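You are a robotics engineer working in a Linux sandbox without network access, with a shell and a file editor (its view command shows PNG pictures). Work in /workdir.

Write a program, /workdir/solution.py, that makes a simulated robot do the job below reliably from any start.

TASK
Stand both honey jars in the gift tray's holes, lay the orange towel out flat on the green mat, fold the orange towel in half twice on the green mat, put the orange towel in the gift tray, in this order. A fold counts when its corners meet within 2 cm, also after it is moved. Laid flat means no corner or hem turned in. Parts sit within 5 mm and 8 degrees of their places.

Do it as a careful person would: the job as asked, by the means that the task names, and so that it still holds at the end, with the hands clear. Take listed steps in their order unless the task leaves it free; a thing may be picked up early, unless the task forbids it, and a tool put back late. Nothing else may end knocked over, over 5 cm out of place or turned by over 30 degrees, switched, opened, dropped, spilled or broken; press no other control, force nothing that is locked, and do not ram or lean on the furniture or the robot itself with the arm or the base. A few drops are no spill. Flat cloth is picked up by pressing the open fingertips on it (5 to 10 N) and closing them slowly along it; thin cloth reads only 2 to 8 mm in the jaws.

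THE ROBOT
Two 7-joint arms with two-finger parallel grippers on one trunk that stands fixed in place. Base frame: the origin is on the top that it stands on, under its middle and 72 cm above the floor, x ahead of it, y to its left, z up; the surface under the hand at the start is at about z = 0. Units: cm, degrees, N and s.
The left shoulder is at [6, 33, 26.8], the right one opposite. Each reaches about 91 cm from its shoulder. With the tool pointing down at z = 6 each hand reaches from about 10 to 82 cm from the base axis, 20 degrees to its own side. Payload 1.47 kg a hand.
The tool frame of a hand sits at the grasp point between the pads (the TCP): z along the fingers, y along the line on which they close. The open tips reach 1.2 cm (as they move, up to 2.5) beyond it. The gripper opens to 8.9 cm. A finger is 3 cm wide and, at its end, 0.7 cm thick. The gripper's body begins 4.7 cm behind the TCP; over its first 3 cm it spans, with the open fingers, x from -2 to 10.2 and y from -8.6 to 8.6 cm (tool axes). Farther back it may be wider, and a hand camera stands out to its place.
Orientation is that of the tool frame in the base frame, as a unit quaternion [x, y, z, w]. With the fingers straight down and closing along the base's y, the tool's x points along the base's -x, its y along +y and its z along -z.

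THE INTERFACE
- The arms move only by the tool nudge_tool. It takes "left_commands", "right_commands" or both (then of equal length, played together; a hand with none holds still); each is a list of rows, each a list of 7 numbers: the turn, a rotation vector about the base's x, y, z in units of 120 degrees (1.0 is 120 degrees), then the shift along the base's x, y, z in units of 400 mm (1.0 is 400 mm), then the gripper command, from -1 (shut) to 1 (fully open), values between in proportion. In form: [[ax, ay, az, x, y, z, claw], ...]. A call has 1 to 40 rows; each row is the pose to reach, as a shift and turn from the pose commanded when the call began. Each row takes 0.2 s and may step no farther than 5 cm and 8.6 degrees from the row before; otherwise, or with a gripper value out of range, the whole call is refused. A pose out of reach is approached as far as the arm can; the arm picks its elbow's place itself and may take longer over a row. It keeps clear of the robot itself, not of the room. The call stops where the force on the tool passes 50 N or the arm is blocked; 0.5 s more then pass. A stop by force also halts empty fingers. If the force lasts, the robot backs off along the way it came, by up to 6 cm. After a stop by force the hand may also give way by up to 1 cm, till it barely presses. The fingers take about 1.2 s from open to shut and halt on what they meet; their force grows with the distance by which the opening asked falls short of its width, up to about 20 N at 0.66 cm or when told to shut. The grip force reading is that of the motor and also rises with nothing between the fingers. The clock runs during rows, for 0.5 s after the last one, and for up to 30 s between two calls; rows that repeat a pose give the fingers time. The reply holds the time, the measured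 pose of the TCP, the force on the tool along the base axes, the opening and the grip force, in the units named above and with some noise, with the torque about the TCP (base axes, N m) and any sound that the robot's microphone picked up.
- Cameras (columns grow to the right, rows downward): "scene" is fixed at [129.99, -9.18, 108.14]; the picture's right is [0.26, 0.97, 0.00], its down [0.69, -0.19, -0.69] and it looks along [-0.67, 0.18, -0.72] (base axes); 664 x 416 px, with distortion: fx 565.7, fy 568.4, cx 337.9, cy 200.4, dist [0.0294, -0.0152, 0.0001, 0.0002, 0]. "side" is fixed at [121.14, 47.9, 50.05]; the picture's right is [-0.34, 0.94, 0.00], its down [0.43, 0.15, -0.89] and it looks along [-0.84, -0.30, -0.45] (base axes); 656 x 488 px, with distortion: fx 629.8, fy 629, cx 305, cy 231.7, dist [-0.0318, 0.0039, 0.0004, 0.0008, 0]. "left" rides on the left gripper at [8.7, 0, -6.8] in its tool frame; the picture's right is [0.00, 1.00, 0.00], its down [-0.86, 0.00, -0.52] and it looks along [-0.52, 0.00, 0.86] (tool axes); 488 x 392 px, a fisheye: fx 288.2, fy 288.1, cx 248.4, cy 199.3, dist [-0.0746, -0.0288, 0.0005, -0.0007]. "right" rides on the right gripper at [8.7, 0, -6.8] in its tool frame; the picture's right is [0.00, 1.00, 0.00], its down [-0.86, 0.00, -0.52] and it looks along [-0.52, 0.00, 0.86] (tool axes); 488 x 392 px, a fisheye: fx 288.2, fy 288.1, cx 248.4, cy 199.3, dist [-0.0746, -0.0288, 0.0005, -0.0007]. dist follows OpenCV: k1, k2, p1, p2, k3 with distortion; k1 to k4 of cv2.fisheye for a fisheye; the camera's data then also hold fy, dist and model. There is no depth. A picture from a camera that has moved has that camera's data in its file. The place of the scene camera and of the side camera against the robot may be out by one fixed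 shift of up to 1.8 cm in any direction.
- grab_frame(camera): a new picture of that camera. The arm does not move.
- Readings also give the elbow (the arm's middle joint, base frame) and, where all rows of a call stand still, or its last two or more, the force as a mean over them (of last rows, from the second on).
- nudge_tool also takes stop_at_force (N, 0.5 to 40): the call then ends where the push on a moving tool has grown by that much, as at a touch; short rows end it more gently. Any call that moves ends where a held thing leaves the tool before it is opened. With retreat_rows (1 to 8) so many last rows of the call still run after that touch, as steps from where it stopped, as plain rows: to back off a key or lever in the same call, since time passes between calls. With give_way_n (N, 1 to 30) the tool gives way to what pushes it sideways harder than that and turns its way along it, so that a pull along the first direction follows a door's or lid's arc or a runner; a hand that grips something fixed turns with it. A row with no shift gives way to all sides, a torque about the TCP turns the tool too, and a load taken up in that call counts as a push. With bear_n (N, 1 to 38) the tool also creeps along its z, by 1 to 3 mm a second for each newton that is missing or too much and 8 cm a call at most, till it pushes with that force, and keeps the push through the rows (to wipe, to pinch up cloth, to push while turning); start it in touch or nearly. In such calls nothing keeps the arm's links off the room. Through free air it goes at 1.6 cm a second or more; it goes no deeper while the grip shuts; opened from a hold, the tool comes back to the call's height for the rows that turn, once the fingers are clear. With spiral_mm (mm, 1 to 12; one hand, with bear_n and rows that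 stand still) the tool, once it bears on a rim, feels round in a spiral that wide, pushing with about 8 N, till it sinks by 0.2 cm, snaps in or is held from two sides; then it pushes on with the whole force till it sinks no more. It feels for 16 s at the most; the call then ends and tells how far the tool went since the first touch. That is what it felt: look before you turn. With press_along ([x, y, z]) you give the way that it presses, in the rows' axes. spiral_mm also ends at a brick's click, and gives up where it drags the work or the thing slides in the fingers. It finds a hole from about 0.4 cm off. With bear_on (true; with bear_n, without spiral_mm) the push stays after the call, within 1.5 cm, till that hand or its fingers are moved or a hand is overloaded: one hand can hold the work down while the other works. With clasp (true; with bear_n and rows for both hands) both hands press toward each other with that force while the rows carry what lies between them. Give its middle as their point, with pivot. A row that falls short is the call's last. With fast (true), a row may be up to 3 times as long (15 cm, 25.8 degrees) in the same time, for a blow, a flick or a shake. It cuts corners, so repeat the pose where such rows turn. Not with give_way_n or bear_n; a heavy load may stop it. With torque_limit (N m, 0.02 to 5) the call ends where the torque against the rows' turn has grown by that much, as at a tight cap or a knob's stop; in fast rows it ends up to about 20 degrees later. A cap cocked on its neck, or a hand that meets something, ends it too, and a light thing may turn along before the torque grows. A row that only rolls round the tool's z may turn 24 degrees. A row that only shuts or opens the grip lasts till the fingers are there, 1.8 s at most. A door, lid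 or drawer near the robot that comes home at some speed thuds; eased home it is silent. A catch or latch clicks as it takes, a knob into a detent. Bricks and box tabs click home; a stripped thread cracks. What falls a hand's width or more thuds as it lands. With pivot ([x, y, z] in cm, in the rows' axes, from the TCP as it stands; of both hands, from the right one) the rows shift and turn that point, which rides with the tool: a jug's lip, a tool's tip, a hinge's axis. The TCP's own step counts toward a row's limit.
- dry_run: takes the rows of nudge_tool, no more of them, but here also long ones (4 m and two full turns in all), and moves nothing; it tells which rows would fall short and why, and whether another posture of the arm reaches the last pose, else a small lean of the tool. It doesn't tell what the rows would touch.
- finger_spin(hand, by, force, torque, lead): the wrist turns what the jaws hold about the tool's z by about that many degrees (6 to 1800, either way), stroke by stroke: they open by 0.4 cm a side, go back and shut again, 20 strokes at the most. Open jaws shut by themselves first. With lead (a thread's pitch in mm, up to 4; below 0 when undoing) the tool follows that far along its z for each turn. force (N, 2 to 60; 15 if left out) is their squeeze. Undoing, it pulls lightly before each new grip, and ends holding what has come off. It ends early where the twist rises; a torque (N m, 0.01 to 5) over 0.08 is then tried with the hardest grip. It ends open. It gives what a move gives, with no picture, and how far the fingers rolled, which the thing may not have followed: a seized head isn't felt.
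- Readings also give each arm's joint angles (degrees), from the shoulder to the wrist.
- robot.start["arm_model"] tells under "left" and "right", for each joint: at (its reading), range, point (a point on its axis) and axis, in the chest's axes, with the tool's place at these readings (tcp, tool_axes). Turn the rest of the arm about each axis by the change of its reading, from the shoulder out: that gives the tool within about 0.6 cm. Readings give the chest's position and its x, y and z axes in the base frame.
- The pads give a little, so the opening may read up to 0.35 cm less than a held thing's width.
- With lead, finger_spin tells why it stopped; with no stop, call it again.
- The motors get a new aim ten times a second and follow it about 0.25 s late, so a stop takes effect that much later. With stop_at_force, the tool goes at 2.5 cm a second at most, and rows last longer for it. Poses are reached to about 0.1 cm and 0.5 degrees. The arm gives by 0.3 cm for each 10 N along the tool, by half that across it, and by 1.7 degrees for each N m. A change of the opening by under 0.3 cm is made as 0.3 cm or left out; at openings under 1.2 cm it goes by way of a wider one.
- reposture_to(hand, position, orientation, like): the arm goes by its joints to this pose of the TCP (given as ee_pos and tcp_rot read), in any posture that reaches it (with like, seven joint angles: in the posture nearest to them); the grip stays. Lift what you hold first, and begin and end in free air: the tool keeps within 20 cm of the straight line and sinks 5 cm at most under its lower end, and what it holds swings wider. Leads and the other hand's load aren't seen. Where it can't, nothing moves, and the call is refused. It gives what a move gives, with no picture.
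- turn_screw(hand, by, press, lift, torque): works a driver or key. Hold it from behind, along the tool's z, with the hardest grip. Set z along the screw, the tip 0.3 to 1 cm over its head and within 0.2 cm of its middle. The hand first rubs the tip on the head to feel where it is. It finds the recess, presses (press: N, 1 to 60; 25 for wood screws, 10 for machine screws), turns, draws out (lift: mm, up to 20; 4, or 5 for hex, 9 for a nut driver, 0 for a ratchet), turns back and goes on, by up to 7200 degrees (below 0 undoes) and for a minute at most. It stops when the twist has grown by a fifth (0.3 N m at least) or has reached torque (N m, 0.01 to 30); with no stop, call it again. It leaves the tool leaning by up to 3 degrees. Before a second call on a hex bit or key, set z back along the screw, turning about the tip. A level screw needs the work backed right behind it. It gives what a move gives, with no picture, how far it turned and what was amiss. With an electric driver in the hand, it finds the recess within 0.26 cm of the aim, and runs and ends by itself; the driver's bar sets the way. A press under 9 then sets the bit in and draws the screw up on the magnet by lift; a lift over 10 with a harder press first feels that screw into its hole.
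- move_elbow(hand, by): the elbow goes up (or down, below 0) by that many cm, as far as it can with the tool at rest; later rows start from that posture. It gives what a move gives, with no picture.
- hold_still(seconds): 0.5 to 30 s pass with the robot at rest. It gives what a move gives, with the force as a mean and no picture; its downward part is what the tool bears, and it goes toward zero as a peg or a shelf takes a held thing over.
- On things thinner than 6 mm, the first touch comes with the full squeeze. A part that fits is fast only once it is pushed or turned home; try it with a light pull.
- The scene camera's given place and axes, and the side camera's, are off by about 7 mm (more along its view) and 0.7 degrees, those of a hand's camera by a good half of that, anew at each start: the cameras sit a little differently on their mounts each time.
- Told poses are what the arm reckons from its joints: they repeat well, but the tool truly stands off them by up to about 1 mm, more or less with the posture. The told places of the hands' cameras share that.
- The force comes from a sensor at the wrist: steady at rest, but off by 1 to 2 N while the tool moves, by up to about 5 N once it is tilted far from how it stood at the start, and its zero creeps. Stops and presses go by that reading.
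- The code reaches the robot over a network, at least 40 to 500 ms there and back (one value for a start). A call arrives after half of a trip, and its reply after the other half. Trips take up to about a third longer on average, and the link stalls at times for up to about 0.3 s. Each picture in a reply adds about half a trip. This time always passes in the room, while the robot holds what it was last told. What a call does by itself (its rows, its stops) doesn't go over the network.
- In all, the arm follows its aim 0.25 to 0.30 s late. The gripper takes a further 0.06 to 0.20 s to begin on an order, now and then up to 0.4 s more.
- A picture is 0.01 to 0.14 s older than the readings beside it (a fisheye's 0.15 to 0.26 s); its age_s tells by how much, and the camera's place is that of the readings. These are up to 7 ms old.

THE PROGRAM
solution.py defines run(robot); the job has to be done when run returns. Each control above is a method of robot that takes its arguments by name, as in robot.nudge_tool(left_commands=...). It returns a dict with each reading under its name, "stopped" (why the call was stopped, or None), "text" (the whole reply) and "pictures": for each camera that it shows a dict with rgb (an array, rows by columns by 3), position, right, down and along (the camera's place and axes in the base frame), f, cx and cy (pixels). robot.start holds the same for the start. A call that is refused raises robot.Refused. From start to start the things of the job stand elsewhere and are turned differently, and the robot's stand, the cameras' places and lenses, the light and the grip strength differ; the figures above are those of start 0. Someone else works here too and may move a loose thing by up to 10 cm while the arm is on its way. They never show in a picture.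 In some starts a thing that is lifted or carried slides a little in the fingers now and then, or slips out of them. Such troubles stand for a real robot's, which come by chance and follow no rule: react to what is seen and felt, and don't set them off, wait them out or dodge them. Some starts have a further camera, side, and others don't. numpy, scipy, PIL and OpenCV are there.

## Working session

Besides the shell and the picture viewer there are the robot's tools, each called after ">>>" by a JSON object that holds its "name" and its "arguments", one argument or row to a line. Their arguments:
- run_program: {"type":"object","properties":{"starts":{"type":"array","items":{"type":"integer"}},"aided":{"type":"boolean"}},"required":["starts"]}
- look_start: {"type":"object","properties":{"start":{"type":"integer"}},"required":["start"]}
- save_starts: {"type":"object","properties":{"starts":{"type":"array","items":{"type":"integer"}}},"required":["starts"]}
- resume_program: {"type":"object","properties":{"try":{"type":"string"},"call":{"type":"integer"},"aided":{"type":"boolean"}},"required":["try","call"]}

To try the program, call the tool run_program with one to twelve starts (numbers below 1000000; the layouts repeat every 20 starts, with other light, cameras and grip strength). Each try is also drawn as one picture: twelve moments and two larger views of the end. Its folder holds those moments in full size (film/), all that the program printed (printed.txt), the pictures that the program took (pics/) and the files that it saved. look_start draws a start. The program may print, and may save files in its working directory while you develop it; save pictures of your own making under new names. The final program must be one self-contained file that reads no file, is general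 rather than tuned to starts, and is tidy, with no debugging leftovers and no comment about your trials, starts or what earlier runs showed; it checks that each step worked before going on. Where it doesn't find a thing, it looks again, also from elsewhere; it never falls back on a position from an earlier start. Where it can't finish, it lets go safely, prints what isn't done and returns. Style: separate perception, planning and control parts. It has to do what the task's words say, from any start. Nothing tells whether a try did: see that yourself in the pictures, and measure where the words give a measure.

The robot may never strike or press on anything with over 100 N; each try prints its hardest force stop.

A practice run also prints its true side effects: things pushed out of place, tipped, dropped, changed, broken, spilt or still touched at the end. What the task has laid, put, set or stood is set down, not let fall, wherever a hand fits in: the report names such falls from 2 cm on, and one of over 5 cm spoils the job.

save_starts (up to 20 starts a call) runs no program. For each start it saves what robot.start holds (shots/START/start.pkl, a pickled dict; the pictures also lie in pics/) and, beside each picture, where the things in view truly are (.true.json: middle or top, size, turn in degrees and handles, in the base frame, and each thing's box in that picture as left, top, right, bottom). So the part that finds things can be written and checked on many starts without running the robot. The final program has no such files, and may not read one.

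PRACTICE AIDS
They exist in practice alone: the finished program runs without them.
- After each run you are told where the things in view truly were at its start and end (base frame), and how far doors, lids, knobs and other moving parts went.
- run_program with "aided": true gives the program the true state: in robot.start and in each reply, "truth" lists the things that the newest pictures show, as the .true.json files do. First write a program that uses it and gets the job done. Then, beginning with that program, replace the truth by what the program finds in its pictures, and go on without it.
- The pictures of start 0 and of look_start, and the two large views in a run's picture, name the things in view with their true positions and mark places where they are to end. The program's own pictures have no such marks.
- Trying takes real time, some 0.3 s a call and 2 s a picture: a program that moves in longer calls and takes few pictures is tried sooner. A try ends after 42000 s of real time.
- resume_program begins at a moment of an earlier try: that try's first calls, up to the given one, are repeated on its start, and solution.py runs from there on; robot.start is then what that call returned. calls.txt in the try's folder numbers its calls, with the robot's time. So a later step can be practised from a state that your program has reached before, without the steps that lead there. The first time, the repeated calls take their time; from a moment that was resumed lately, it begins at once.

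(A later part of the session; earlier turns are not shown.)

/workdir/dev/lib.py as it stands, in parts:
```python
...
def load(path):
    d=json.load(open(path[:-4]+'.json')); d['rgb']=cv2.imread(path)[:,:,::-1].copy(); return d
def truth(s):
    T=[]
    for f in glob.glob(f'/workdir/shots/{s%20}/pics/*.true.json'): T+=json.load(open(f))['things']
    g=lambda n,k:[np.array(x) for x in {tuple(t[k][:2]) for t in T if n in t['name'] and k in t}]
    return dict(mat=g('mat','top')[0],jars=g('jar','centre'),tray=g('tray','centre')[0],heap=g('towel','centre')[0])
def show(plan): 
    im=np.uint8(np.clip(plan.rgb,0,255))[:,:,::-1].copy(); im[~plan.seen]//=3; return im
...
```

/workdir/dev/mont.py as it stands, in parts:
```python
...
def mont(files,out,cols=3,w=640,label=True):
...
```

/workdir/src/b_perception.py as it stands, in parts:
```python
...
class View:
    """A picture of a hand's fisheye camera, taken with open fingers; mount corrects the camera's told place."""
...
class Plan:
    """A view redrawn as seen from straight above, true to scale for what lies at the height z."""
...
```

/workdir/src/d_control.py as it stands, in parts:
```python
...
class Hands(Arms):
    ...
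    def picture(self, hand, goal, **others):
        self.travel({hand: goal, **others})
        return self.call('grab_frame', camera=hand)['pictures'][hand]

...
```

View /workdir/runs/031_start11/film.png

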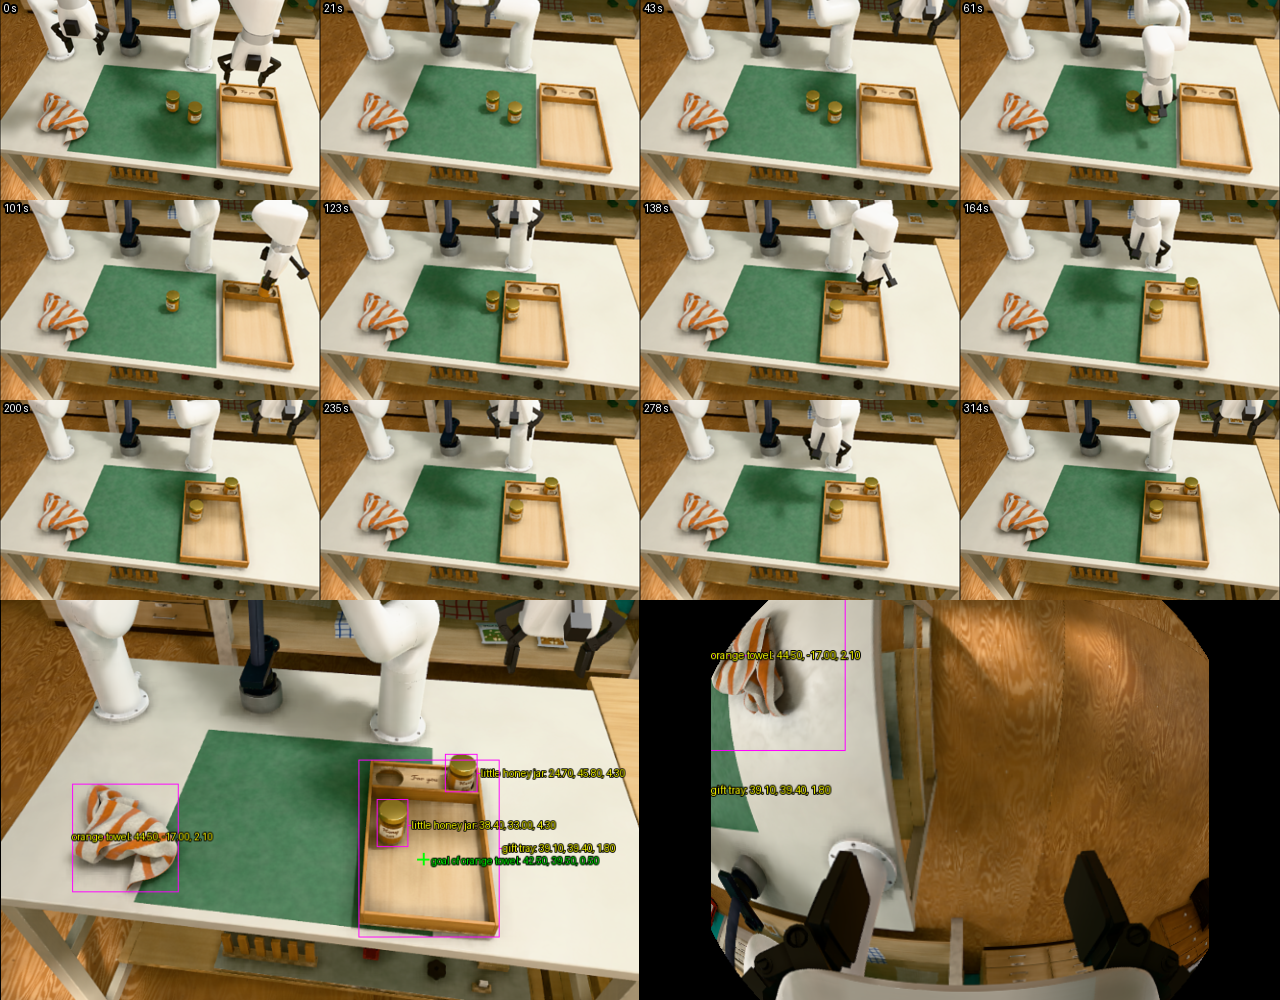

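```bash
cd /workdir && ls runs/031_start11/film runs/031_start9/film | tr '\n' ' '; grep -E "jar|let_go" runs/031_start9/log.txt | cut -c1-110 | head -12; grep -E "jar|let_go|stop" runs/031_start2/log.txt | cut -c1-170 | head -12; python3 - <<'E'
from PIL import Image
import glob
f=sorted(glob.glob('/workdir/runs/031_start11/film/*'))
g=sorted(glob.glob('/workdir/runs/031_start9/film/*'))
a=Image.open(f[4]); print(a.size)
w,h=a.size
ims=[Image.open(f[4]).crop((w*.65,h*.15,w,h*.7)),Image.open(g[3]).crop((w*.6,h*.15,w*.95,h*.7)),Image.open(g[4]).crop((w*.6,h*.15,w*.95,h*.7))]
ims=[i.resize((440,430),Image.LANCZOS) for i in ims]
o=Image.new('RGB',(1320,430))
for k,i in enumerate(ims): o.paste(i,(440*k,0))
o.save('/workdir/dev/m.png')
E
```

```text
runs/031_start11/film: 00_0s.png 01_21s.png 02_43s.png 03_61s.png 04_101s.png 05_123s.png 06_138s.png 07_164s.png 08_200s.png 09_235s.png 10_278s.png 11_314s.png  runs/031_start9/film: 00_0s.png 01_21s.png 02_43s.png 03_61s.png 04_80s.png 05_111s.png 06_145s.png 07_174s.png 08_209s.png 09_251s.png 10_297s.png 11_343s.png   52.8    loose_jars [31.5 22.1] [34.8 31.5]
  60.6    !! take_jar the fingers met something beside the jar l[35.2,31.4,9.5] w6.96 r[31.0,-51.2,28.0] w8.88
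  63.5    let_go  l[35.2,31.4,15.5] w8.48 r[31.0,-51.2,28.0] w8.88 C[[28.7,-26.2,0.6],[30.3,-17.8,0.1],[51.4,-
  65.9    let_go  l[35.2,31.4,15.4] w8.48 r[31.0,-51.1,34.1] w8.88 C[[28.7,-26.2,0.6],[30.3,-17.8,0.1],[51.4,-
  79.3    loose_jars [31.4 22. ] [33.5 36.7]
  88.9    take_jar  l[33.9,36.9,6.3] w5.16 r[31.0,-51.2,28.0] w8.88 C[[28.7,-26.2,0.6],[30.3,-17.8,0.1],[51.4,
 115.0    !! seat_jar the jar did not go into the hole l[19.0,59.5,9.2] w5.32 r[31.0,-51.2,28.0] w8.88 C[[28.7
 122.9    let_go  l[34.4,36.8,15.0] w6.60 r[31.0,-51.2,28.0] w8.88 C[[28.7,-26.2,0.6],[30.3,-17.8,0.1],[51.4,-
 125.2    let_go  l[34.4,36.8,15.0] w6.60 r[30.9,-51.0,33.9] w8.88 C[[28.7,-26.2,0.6],[30.3,-17.8,0.1],[51.4,-
 136.7    loose_jars [31.4 22.1]
 147.2    take_jar  l[31.6,21.9,6.3] w5.20 r[31.0,-51.2,28.0] w8.88 C[[28.7,-26.2,0.6],[30.3,-17.8,0.1],[51.4,
 154.4    seat_jar  l[26.1,53.2,6.8] w5.16 r[31.0,-51.2,28.0] w8.88 C[[28.7,-26.2,0.6],[30.3,-17.8,0.1],[51.4,
  47.9    loose_jars [41.2 26.2] [45.  13.9]
  53.7    !! take_jar the fingers met something beside the jar l[40.9,26.4,9.5] w7.00 r[31.0,-51.2,28.0] w8.87 C[[38.7,-36.2,0.6],[40.2,-27.8,0.1],[61.4,-21.7,0.7],[45.2,
  56.1    let_go  l[41.0,26.4,15.5] w8.87 r[31.0,-51.2,28.0] w8.87 C[[38.7,-36.2,0.6],[40.2,-27.8,0.1],[61.4,-21.7,0.7],[45.2,-31.2,5.6]] o0.20 top5.6 d[8.5,22.1,19.4,9.6
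  58.0    let_go  l[41.0,26.4,15.5] w8.87 r[31.0,-51.1,34.0] w8.87 C[[38.7,-36.2,0.6],[40.2,-27.8,0.1],[61.4,-21.7,0.7],[45.2,-31.2,5.6]] o0.20 top5.6 d[8.5,22.1,19.4,9.6
  68.5    loose_jars [37.2 22. ] [45.  13.9]
  76.6    take_jar  l[37.0,22.0,6.3] w5.17 r[31.0,-51.2,28.0] w8.87 C[[38.7,-36.2,0.6],[40.2,-27.8,0.1],[61.4,-21.7,0.7],[45.2,-31.2,5.6]] o0.20 top5.6 d[8.5,22.1,19.4,9.
  78.0       stop: stopped in row 5 (left hand): the held thing left the tool; the commanded pose is now the measured one l[37.6,26.7,11.5] w2.45 r[31.0,-51.1,28.0] w8.87
  78.0   !! move_jar stopped in row 5 (left hand): the held thing left the tool; the commanded pose is now the measured one l[37.6,26.7,11.5] w2.45 r[31.0,-51.1,28.0] w8.
  84.6    let_go  l[37.7,26.5,10.5] w4.00 r[31.0,-51.2,28.0] w8.87 C[[38.7,-36.2,0.6],[40.2,-27.8,0.1],[61.4,-21.7,0.7],[45.2,-31.2,5.6]] o0.20 top5.6 d[8.5,22.1,19.4,9.6
  86.6    let_go  l[37.8,26.6,10.5] w4.00 r[30.9,-51.1,34.0] w8.87 C[[38.7,-36.2,0.6],[40.2,-27.8,0.1],[61.4,-21.7,0.7],[45.2,-31.2,5.6]] o0.20 top5.6 d[8.5,22.1,19.4,9.6
  97.3    loose_jars [36.9 19.4] [45.  13.9]
 106.3    take_jar  l[36.7,19.3,6.3] w5.17 r[31.0,-51.2,28.0] w8.87 C[[38.7,-36.2,0.6],[40.2,-27.8,0.1],[61.4,-21.7,0.7],[45.2,-31.2,5.6]] o0.20 top5.6 d[8.5,22.1,19.4,9.
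(640, 400)
```

View /workdir/dev/m.png

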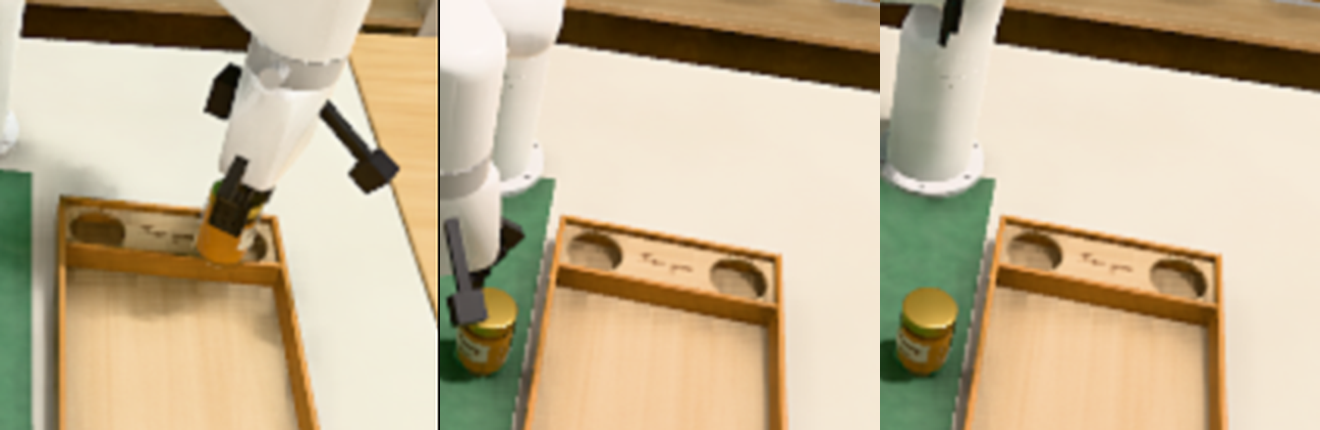

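```bash
cd /workdir && cat dev/x2.py | cut -c1-220; cat dev/lib.py | cut -c1-200; cat dev/mont.py | head -20
```

```text
S=int(os.getcwd().split('start')[-1]) if 'start' in os.getcwd() else 0
def shake(H,h,amp,axis):
    p=H.aim[h]; d=np.zeros(3); d[axis]=amp
    H.follow({h:[changed(p,shift=-d),p]*4+[p]*5},step=14.,fast=True)
def tl(H,tag): log(tag,hs(),tws())
def _run(robot):
    J=Job(robot); H=J.hands; J.survey(); J.stand_jars()
    k=S%12; SH=(0,1,2)[k%3]; ALONG=(k//3)%2; slope=(.5,.3)[k//6]
    log('variant shake',SH,'along',ALONG,'slope',slope)
    def ptip(hand,tip,inward):
        at=tip+2.5*inward
        yaw=nearest_turn(bearing(inward)+90*(1-ALONG),(easy_yaw(hand,at)+180)/2)
        H.pinch({hand:fingertips(hand,at,0.,yaw,4. if ALONG else 4.5)})
    x,y=np.clip(J.mat.middle[0],33.,40.),J.mat.middle[1]
    for rep in range(2):
      try:
        heap=J.search('the towel',[(J.beside_mat(a,b),44) for a,b in ((5,-22),(5,5))],lambda view: find_heap(view,J.mat,J.tray))
        grip=fingertips('right',heap,.3,180.,7.)
        H.travel({'left':parked('left'),'right':raised(grip,7.)}); H.lower('right',grip,4.); H.gather(['right'],2.)
        top=pose((x,y-25),46.)
        H.carry({'right':[raised(H.aim['right'],15.),top,top,top,top]}); tl(H,'hang1'); robot.grab_frame(camera='scene')
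        if SH: shake(H,'right',10,(2,1)[SH-1]); tl(H,'shaken'); robot.grab_frame(camera='scene')
        L=46-min(c[2] for c in tw()['own_corners'])
        H.carry({'right':[pose((x,y-25),L+1),pose((x,y-3),L+1-22*slope)]}); tl(H,'drag')
        H.carry({'right':[pose((x,y+19),4.)]}); H.let_go(['right'],6.)
        tip,inw=J.silhouette((x,y),right=parked('right')).tip(heading(-90))
        ptip('left',tip,inw)
        top=pose((35,10),56.)
        H.carry({'left':[raised(H.aim['left'],8.),top,top,top,top]}); tl(H,'hang2'); robot.grab_frame(camera='scene')
        if SH: shake(H,'left',10,(2,1)[SH-1]); tl(H,'shaken'); robot.grab_frame(camera='scene')
        L=56-min(c[2] for c in tw()['own_corners'])
        H.carry({'left':[pose((35,6),min(L+1,53)),pose((35,20),L+1-14*slope)]}); tl(H,'drag')
        H.carry({'left':[pose((35,36),L-20)]}); tl(H,'drag')
        tip,inw=J.silhouette((36,4),32.,'right').tip(heading(-90))
        ptip('right',tip,inw)
        start=np.array([x,y-5.])
        H.carry(in_turn(both_hands(start,32.,30.))); span=H.stretch(start,30.,55.); robot.grab_frame(camera='scene')
        H.carry(in_turn(both_hands(start,25.,1.))); H.let_go(HANDS)
      except Setback as e: log('SETBACK',e); J.recover(e)
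import glob,json,sys,os,time
for f in ('a_head','b_perception','c_planning','d_control'):
    if os.path.exists(f'/workdir/src/{f}.py'): exec(open(f'/workdir/src/{f}.py').read())
sys.path.insert(0,'/workdir/dev')
from mont import mont
def load(path):
    d=json.load(open(path[:-4]+'.json')); d['rgb']=cv2.imread(path)[:,:,::-1].copy(); return d
def truth(s):
    T=[]
    for f in glob.glob(f'/workdir/shots/{s%20}/pics/*.true.json'): T+=json.load(open(f))['things']
    g=lambda n,k:[np.array(x) for x in {tuple(t[k][:2]) for t in T if n in t['name'] and k in t}]
    return dict(mat=g('mat','top')[0],jars=g('jar','centre'),tray=g('tray','centre')[0],heap=g('towel','centre')[0])
def show(plan): 
    im=np.uint8(np.clip(plan.rgb,0,255))[:,:,::-1].copy(); im[~plan.seen]//=3; return im
def px(plan,xy): return tuple(np.round((np.array(xy)-plan.first)/plan.cell).astype(int).tolist())
np.set_printoptions(precision=2,suppress=True,linewidth=200)
import sys,cv2,numpy as np,glob,os
def mont(files,out,cols=3,w=640,label=True):
    ims=[]
    for f in files:
        im=cv2.imread(f) if isinstance(f,str) else f
        im=cv2.resize(im,(w,int(im.shape[0]*w/im.shape[1])),interpolation=cv2.INTER_CUBIC if w>im.shape[1] else cv2.INTER_AREA)
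        if label and isinstance(f,str): cv2.putText(im,os.path.basename(f)[:-4],(4,16),0,.55,(0,0,255),2)
        ims.append(im)
    rows=[]
    for i in range(0,len(ims),cols):
        r=ims[i:i+cols]; H=max(x.shape[0] for x in r)
        r=[cv2.copyMakeBorder(x,0,H-x.shape[0],0,0,0) for x in r]
        r+= [np.zeros((H,w,3),np.uint8)]*(cols-len(r))
        rows.append(np.hstack(r))
    cv2.imwrite(out,np.vstack(rows))
if __name__=='__main__':
    mont(sys.argv[4:],sys.argv[1],int(sys.argv[2]),int(sys.argv[3]))
```

```bash
cd /workdir && cat > dev/pv.py <<'E'
"""pv.py RUN 'regex' cols w [reach] [starts..] [#k]: plan views (x up, y left) of the picture taken last before the k-th log line matching regex"""
import sys,re
exec(open('/workdir/dev/lib.py').read())
def pic_at(d,t):
    best=None
    for l in open(d+'/calls.txt'):
        w=l.split()
        if len(w)>3 and w[3]=='grab_frame' and float(w[1])<=t+.35: best=int(w[0])
    fs=sorted(glob.glob(d+'/pics/*.png')); return best,fs
def pics_of(d):
    out=[]
    for f in sorted(glob.glob(d+'/pics/*.json')):
        if 'true' in f: continue
        j=json.load(open(f)); out.append((j.get('time_s',j.get('time')),f[:-5]+'.png'))
    return out
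if __name__=='__main__':
    d=sorted(glob.glob(f'/workdir/runs/{sys.argv[1]}_start*'))[0]
    print(pic_at(d,100)[0],pics_of(d)[:9]); print(open(pics_of(d)[6][1][:-4]+'.json').read()[:600])
E
python3 dev/pv.py 031; python3 dev/s.py 031 0 1 2 18 | cut -c1-700
```

```text
39 [(None, '/workdir/runs/031_start0/pics/000_left.png'), (None, '/workdir/runs/031_start0/pics/000_right.png'), (None, '/workdir/runs/031_start0/pics/000_scene.png'), (None, '/workdir/runs/031_start0/pics/000_side.png'), (None, '/workdir/runs/031_start0/pics/005_left.png'), (None, '/workdir/runs/031_start0/pics/008_left.png'), (None, '/workdir/runs/031_start0/pics/011_left.png'), (None, '/workdir/runs/031_start0/pics/014_left.png'), (None, '/workdir/runs/031_start0/pics/017_right.png')]
{"position": [39.58, 10.77, 45.79], "right": [0.0001, -1.0, 0.001], "down": [-1.0, -0.0001, 0.0051], "along": [-0.0051, -0.001, -1.0], "f": 288.2, "cx": 248.4, "cy": 199.3, "fy": 288.1, "dist": [-0.0746, -0.0288, 0.0005, -0.0007], "model": "fisheye", "age_s": 0.184}
0: w88 t1 w20 t4 w29 S49 t0 w20/29 S34 t1 t3 t1 t3 t1 t3 !!take_hem:no long hem lies clear@291 w35 t0 w33 t3 w24 S48 t2 w33/29 S35 t0 t1 !!gather:pose is now the measured one@464 t0 t2 w29/35 R29.8x39.5 flaw1.89 t0 t2 w35/29 t2 t2 w68/29 R30.3x41.0 flaw3.73 t0 t2 !!gather:towel is not in the fingers@610 t0 t2 w29/29 t3 t1 w24/68 R30.3x41.9 flaw3.27 t0 t1 w24/29 !!spread:the towel does not lie flat@713 END@731 41.8
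1: w67 t2 w24 t9 w36 S48 t0 w24/29 S37 t6 t0 t6 t0 t6 t0 !!take_hem:no long hem lies clear@260 w19 t6 w91 t7 w29 S38 t2 w89/31 S37 t8 t0 t8 t0 t8 t0 !!take_hem:no long hem lies clear@432 END@440 49.6
2: !!take_jar:fingers met something beside the jar@53 !!move_jar:pose is now the measured one@78 w76 t1 w16 t9 w36 S50 t0 w16/23 S38 t1 t1 w36/29 R30.2x43.3 flaw2.18 
     FLAT o0.94 top2.2 d27.7,40.6,29.9,42.5 w29/29 R22.0x31.6 F1 1.7,3.4 w65/43 R22.8x16.9 F2 7.1 w115 PACK 3.5 END@397 3.5
18: w141 t5 w24 t8 w24 S47 t0 w24/24 S37 t10 t0 w24/24 R18.3x41.0 flaw6.51 t3 t2 t2 t2 t3 t2 !!take_hem:no long hem lies clear@301 w36 t0 w27 t18 w60 S49 t2 w33/33 S36 t3 t2 t4 t2 t3 t2 !!take_hem:no long hem lies clear@480 END@488 50.7
```

```bash
cd /workdir && cat > dev/pv.py <<'E'
"""pv.py RUN cols w reach start:time[:x:y] ... : plan views (x right, y down) of the picture taken last before that time"""
import sys,re
exec(open('/workdir/dev/lib.py').read())
def pic_at(d,t):
    ts=[float(l.split()[1]) for l in open(d+'/calls.txt') if 'grab_frame' in l]
    fs=[f for f in sorted(glob.glob(d+'/pics/*.png')) if not os.path.basename(f).startswith('000')]
    return fs[max(i for i,x in enumerate(ts) if x<=t+.35)]
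if __name__=='__main__':
    ims=[]
    for a in sys.argv[5:]:
        s,t,*xy=a.split(':'); d=f'/workdir/runs/{sys.argv[1]}_start{s}'
        v=View(load(pic_at(d,float(t)))); reach=float(sys.argv[4])
        if reach:
            p=Plan(v,np.array(xy,float) if xy else truth(int(s))['mat'],reach,.3,reach/200); im=show(p)
        else: im=v.picture['rgb'][:,:,::-1].copy()
        cv2.putText(im,f'{s}:{t}',(4,20),0,.7,(0,0,255),2); ims.append(im)
    mont(ims,'/workdir/dev/m.png',int(sys.argv[2]),int(sys.argv[3]))
E
python3 dev/pv.py 031 4 330 28 0:290 1:259 1:431 18:300 18:479 0:520 0:590 2:300; grep -E "flaw" runs/031_start0/log.txt runs/031_start2/log.txt | cut -c1-80
```

```text
runs/031_start0/log.txt: 511.6   flaw 1.89
runs/031_start0/log.txt: 589.8   flaw 3.73
runs/031_start0/log.txt: 689.3   flaw 3.27
runs/031_start2/log.txt: 298.6   flaw 2.18
```

View /workdir/dev/m.png

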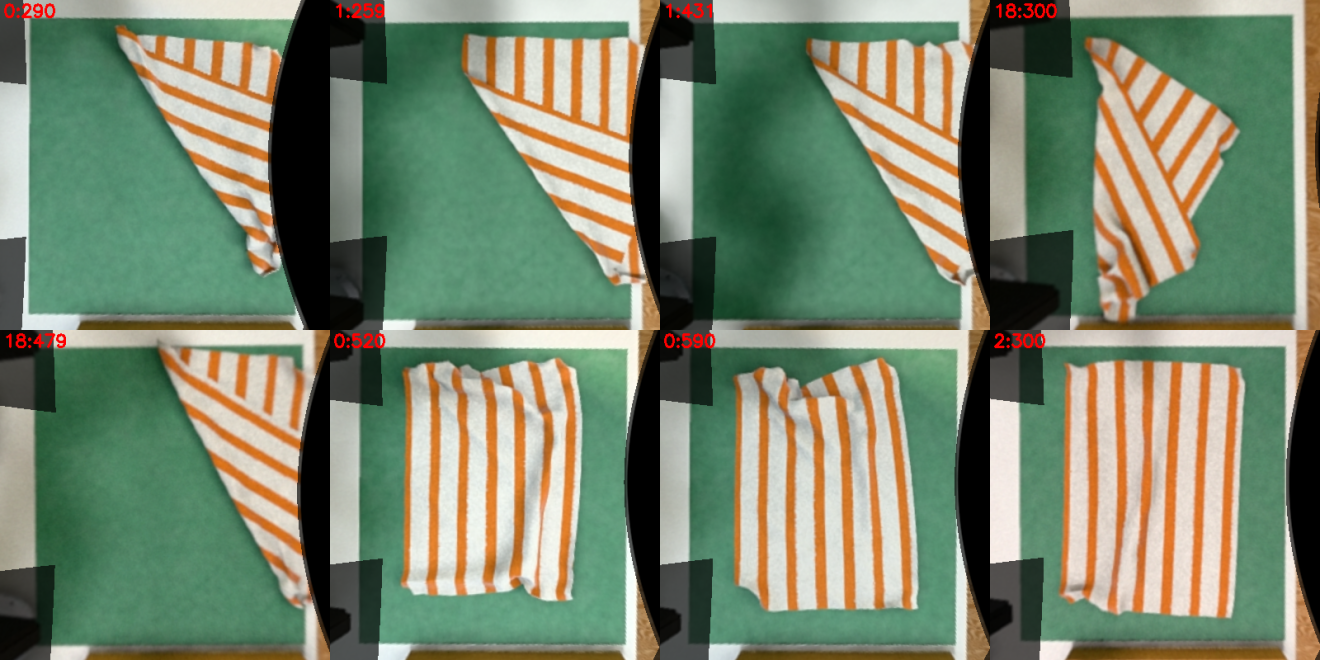

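```bash
cd /workdir && for s in 0 1 2 18; do grep -E " tip " runs/031_start$s/log.txt | head -3 | awk -v s=$s '{printf "%s:%s ", s,$1}'; done > dev/a.txt; cat dev/a.txt; python3 dev/pv.py 031 4 330 28 $(tr ' ' '\n' < dev/a.txt | awk 'NR%3==2') $(tr ' ' '\n' < dev/a.txt | awk 'NR%3==0'); grep -A1 -B1 -E " tip " runs/031_start1/log.txt | sed -n 4,7p | cut -c1-200
```

```text
0:147.6 0:173.0 0:210.2 1:127.7 1:155.4 1:186.9 2:177.1 2:199.5 2:231.9 18:133.4 18:160.5 18:194.8  155.4    tip [28.7  8.6] [-0.1  1. ]
 165.6    gather  l[35.0,37.0,29.0] w0.24 r[28.4,10.9,4.4] w0.36 C[[37.0,36.9,26.3],[35.4,35.1,2.9],[28.5,10.8,1.7],[41.8,22.4,0.1]] o0.23 top27.7 d[23.5,25.3,17.7,30.3,36.9,14.5]
--
 183.5    let_go  l[25.1,30.4,3.4] w0.24 r[25.0,-17.3,9.3] w3.96 C[[27.1,30.3,0.8],[41.1,17.6,0.5],[23.1,-18.2,0.4],[46.1,-1.1,0.1]] o0.55 top2.2 d[18.9,40.1,28.7,36.7,48.7,19.4]
```

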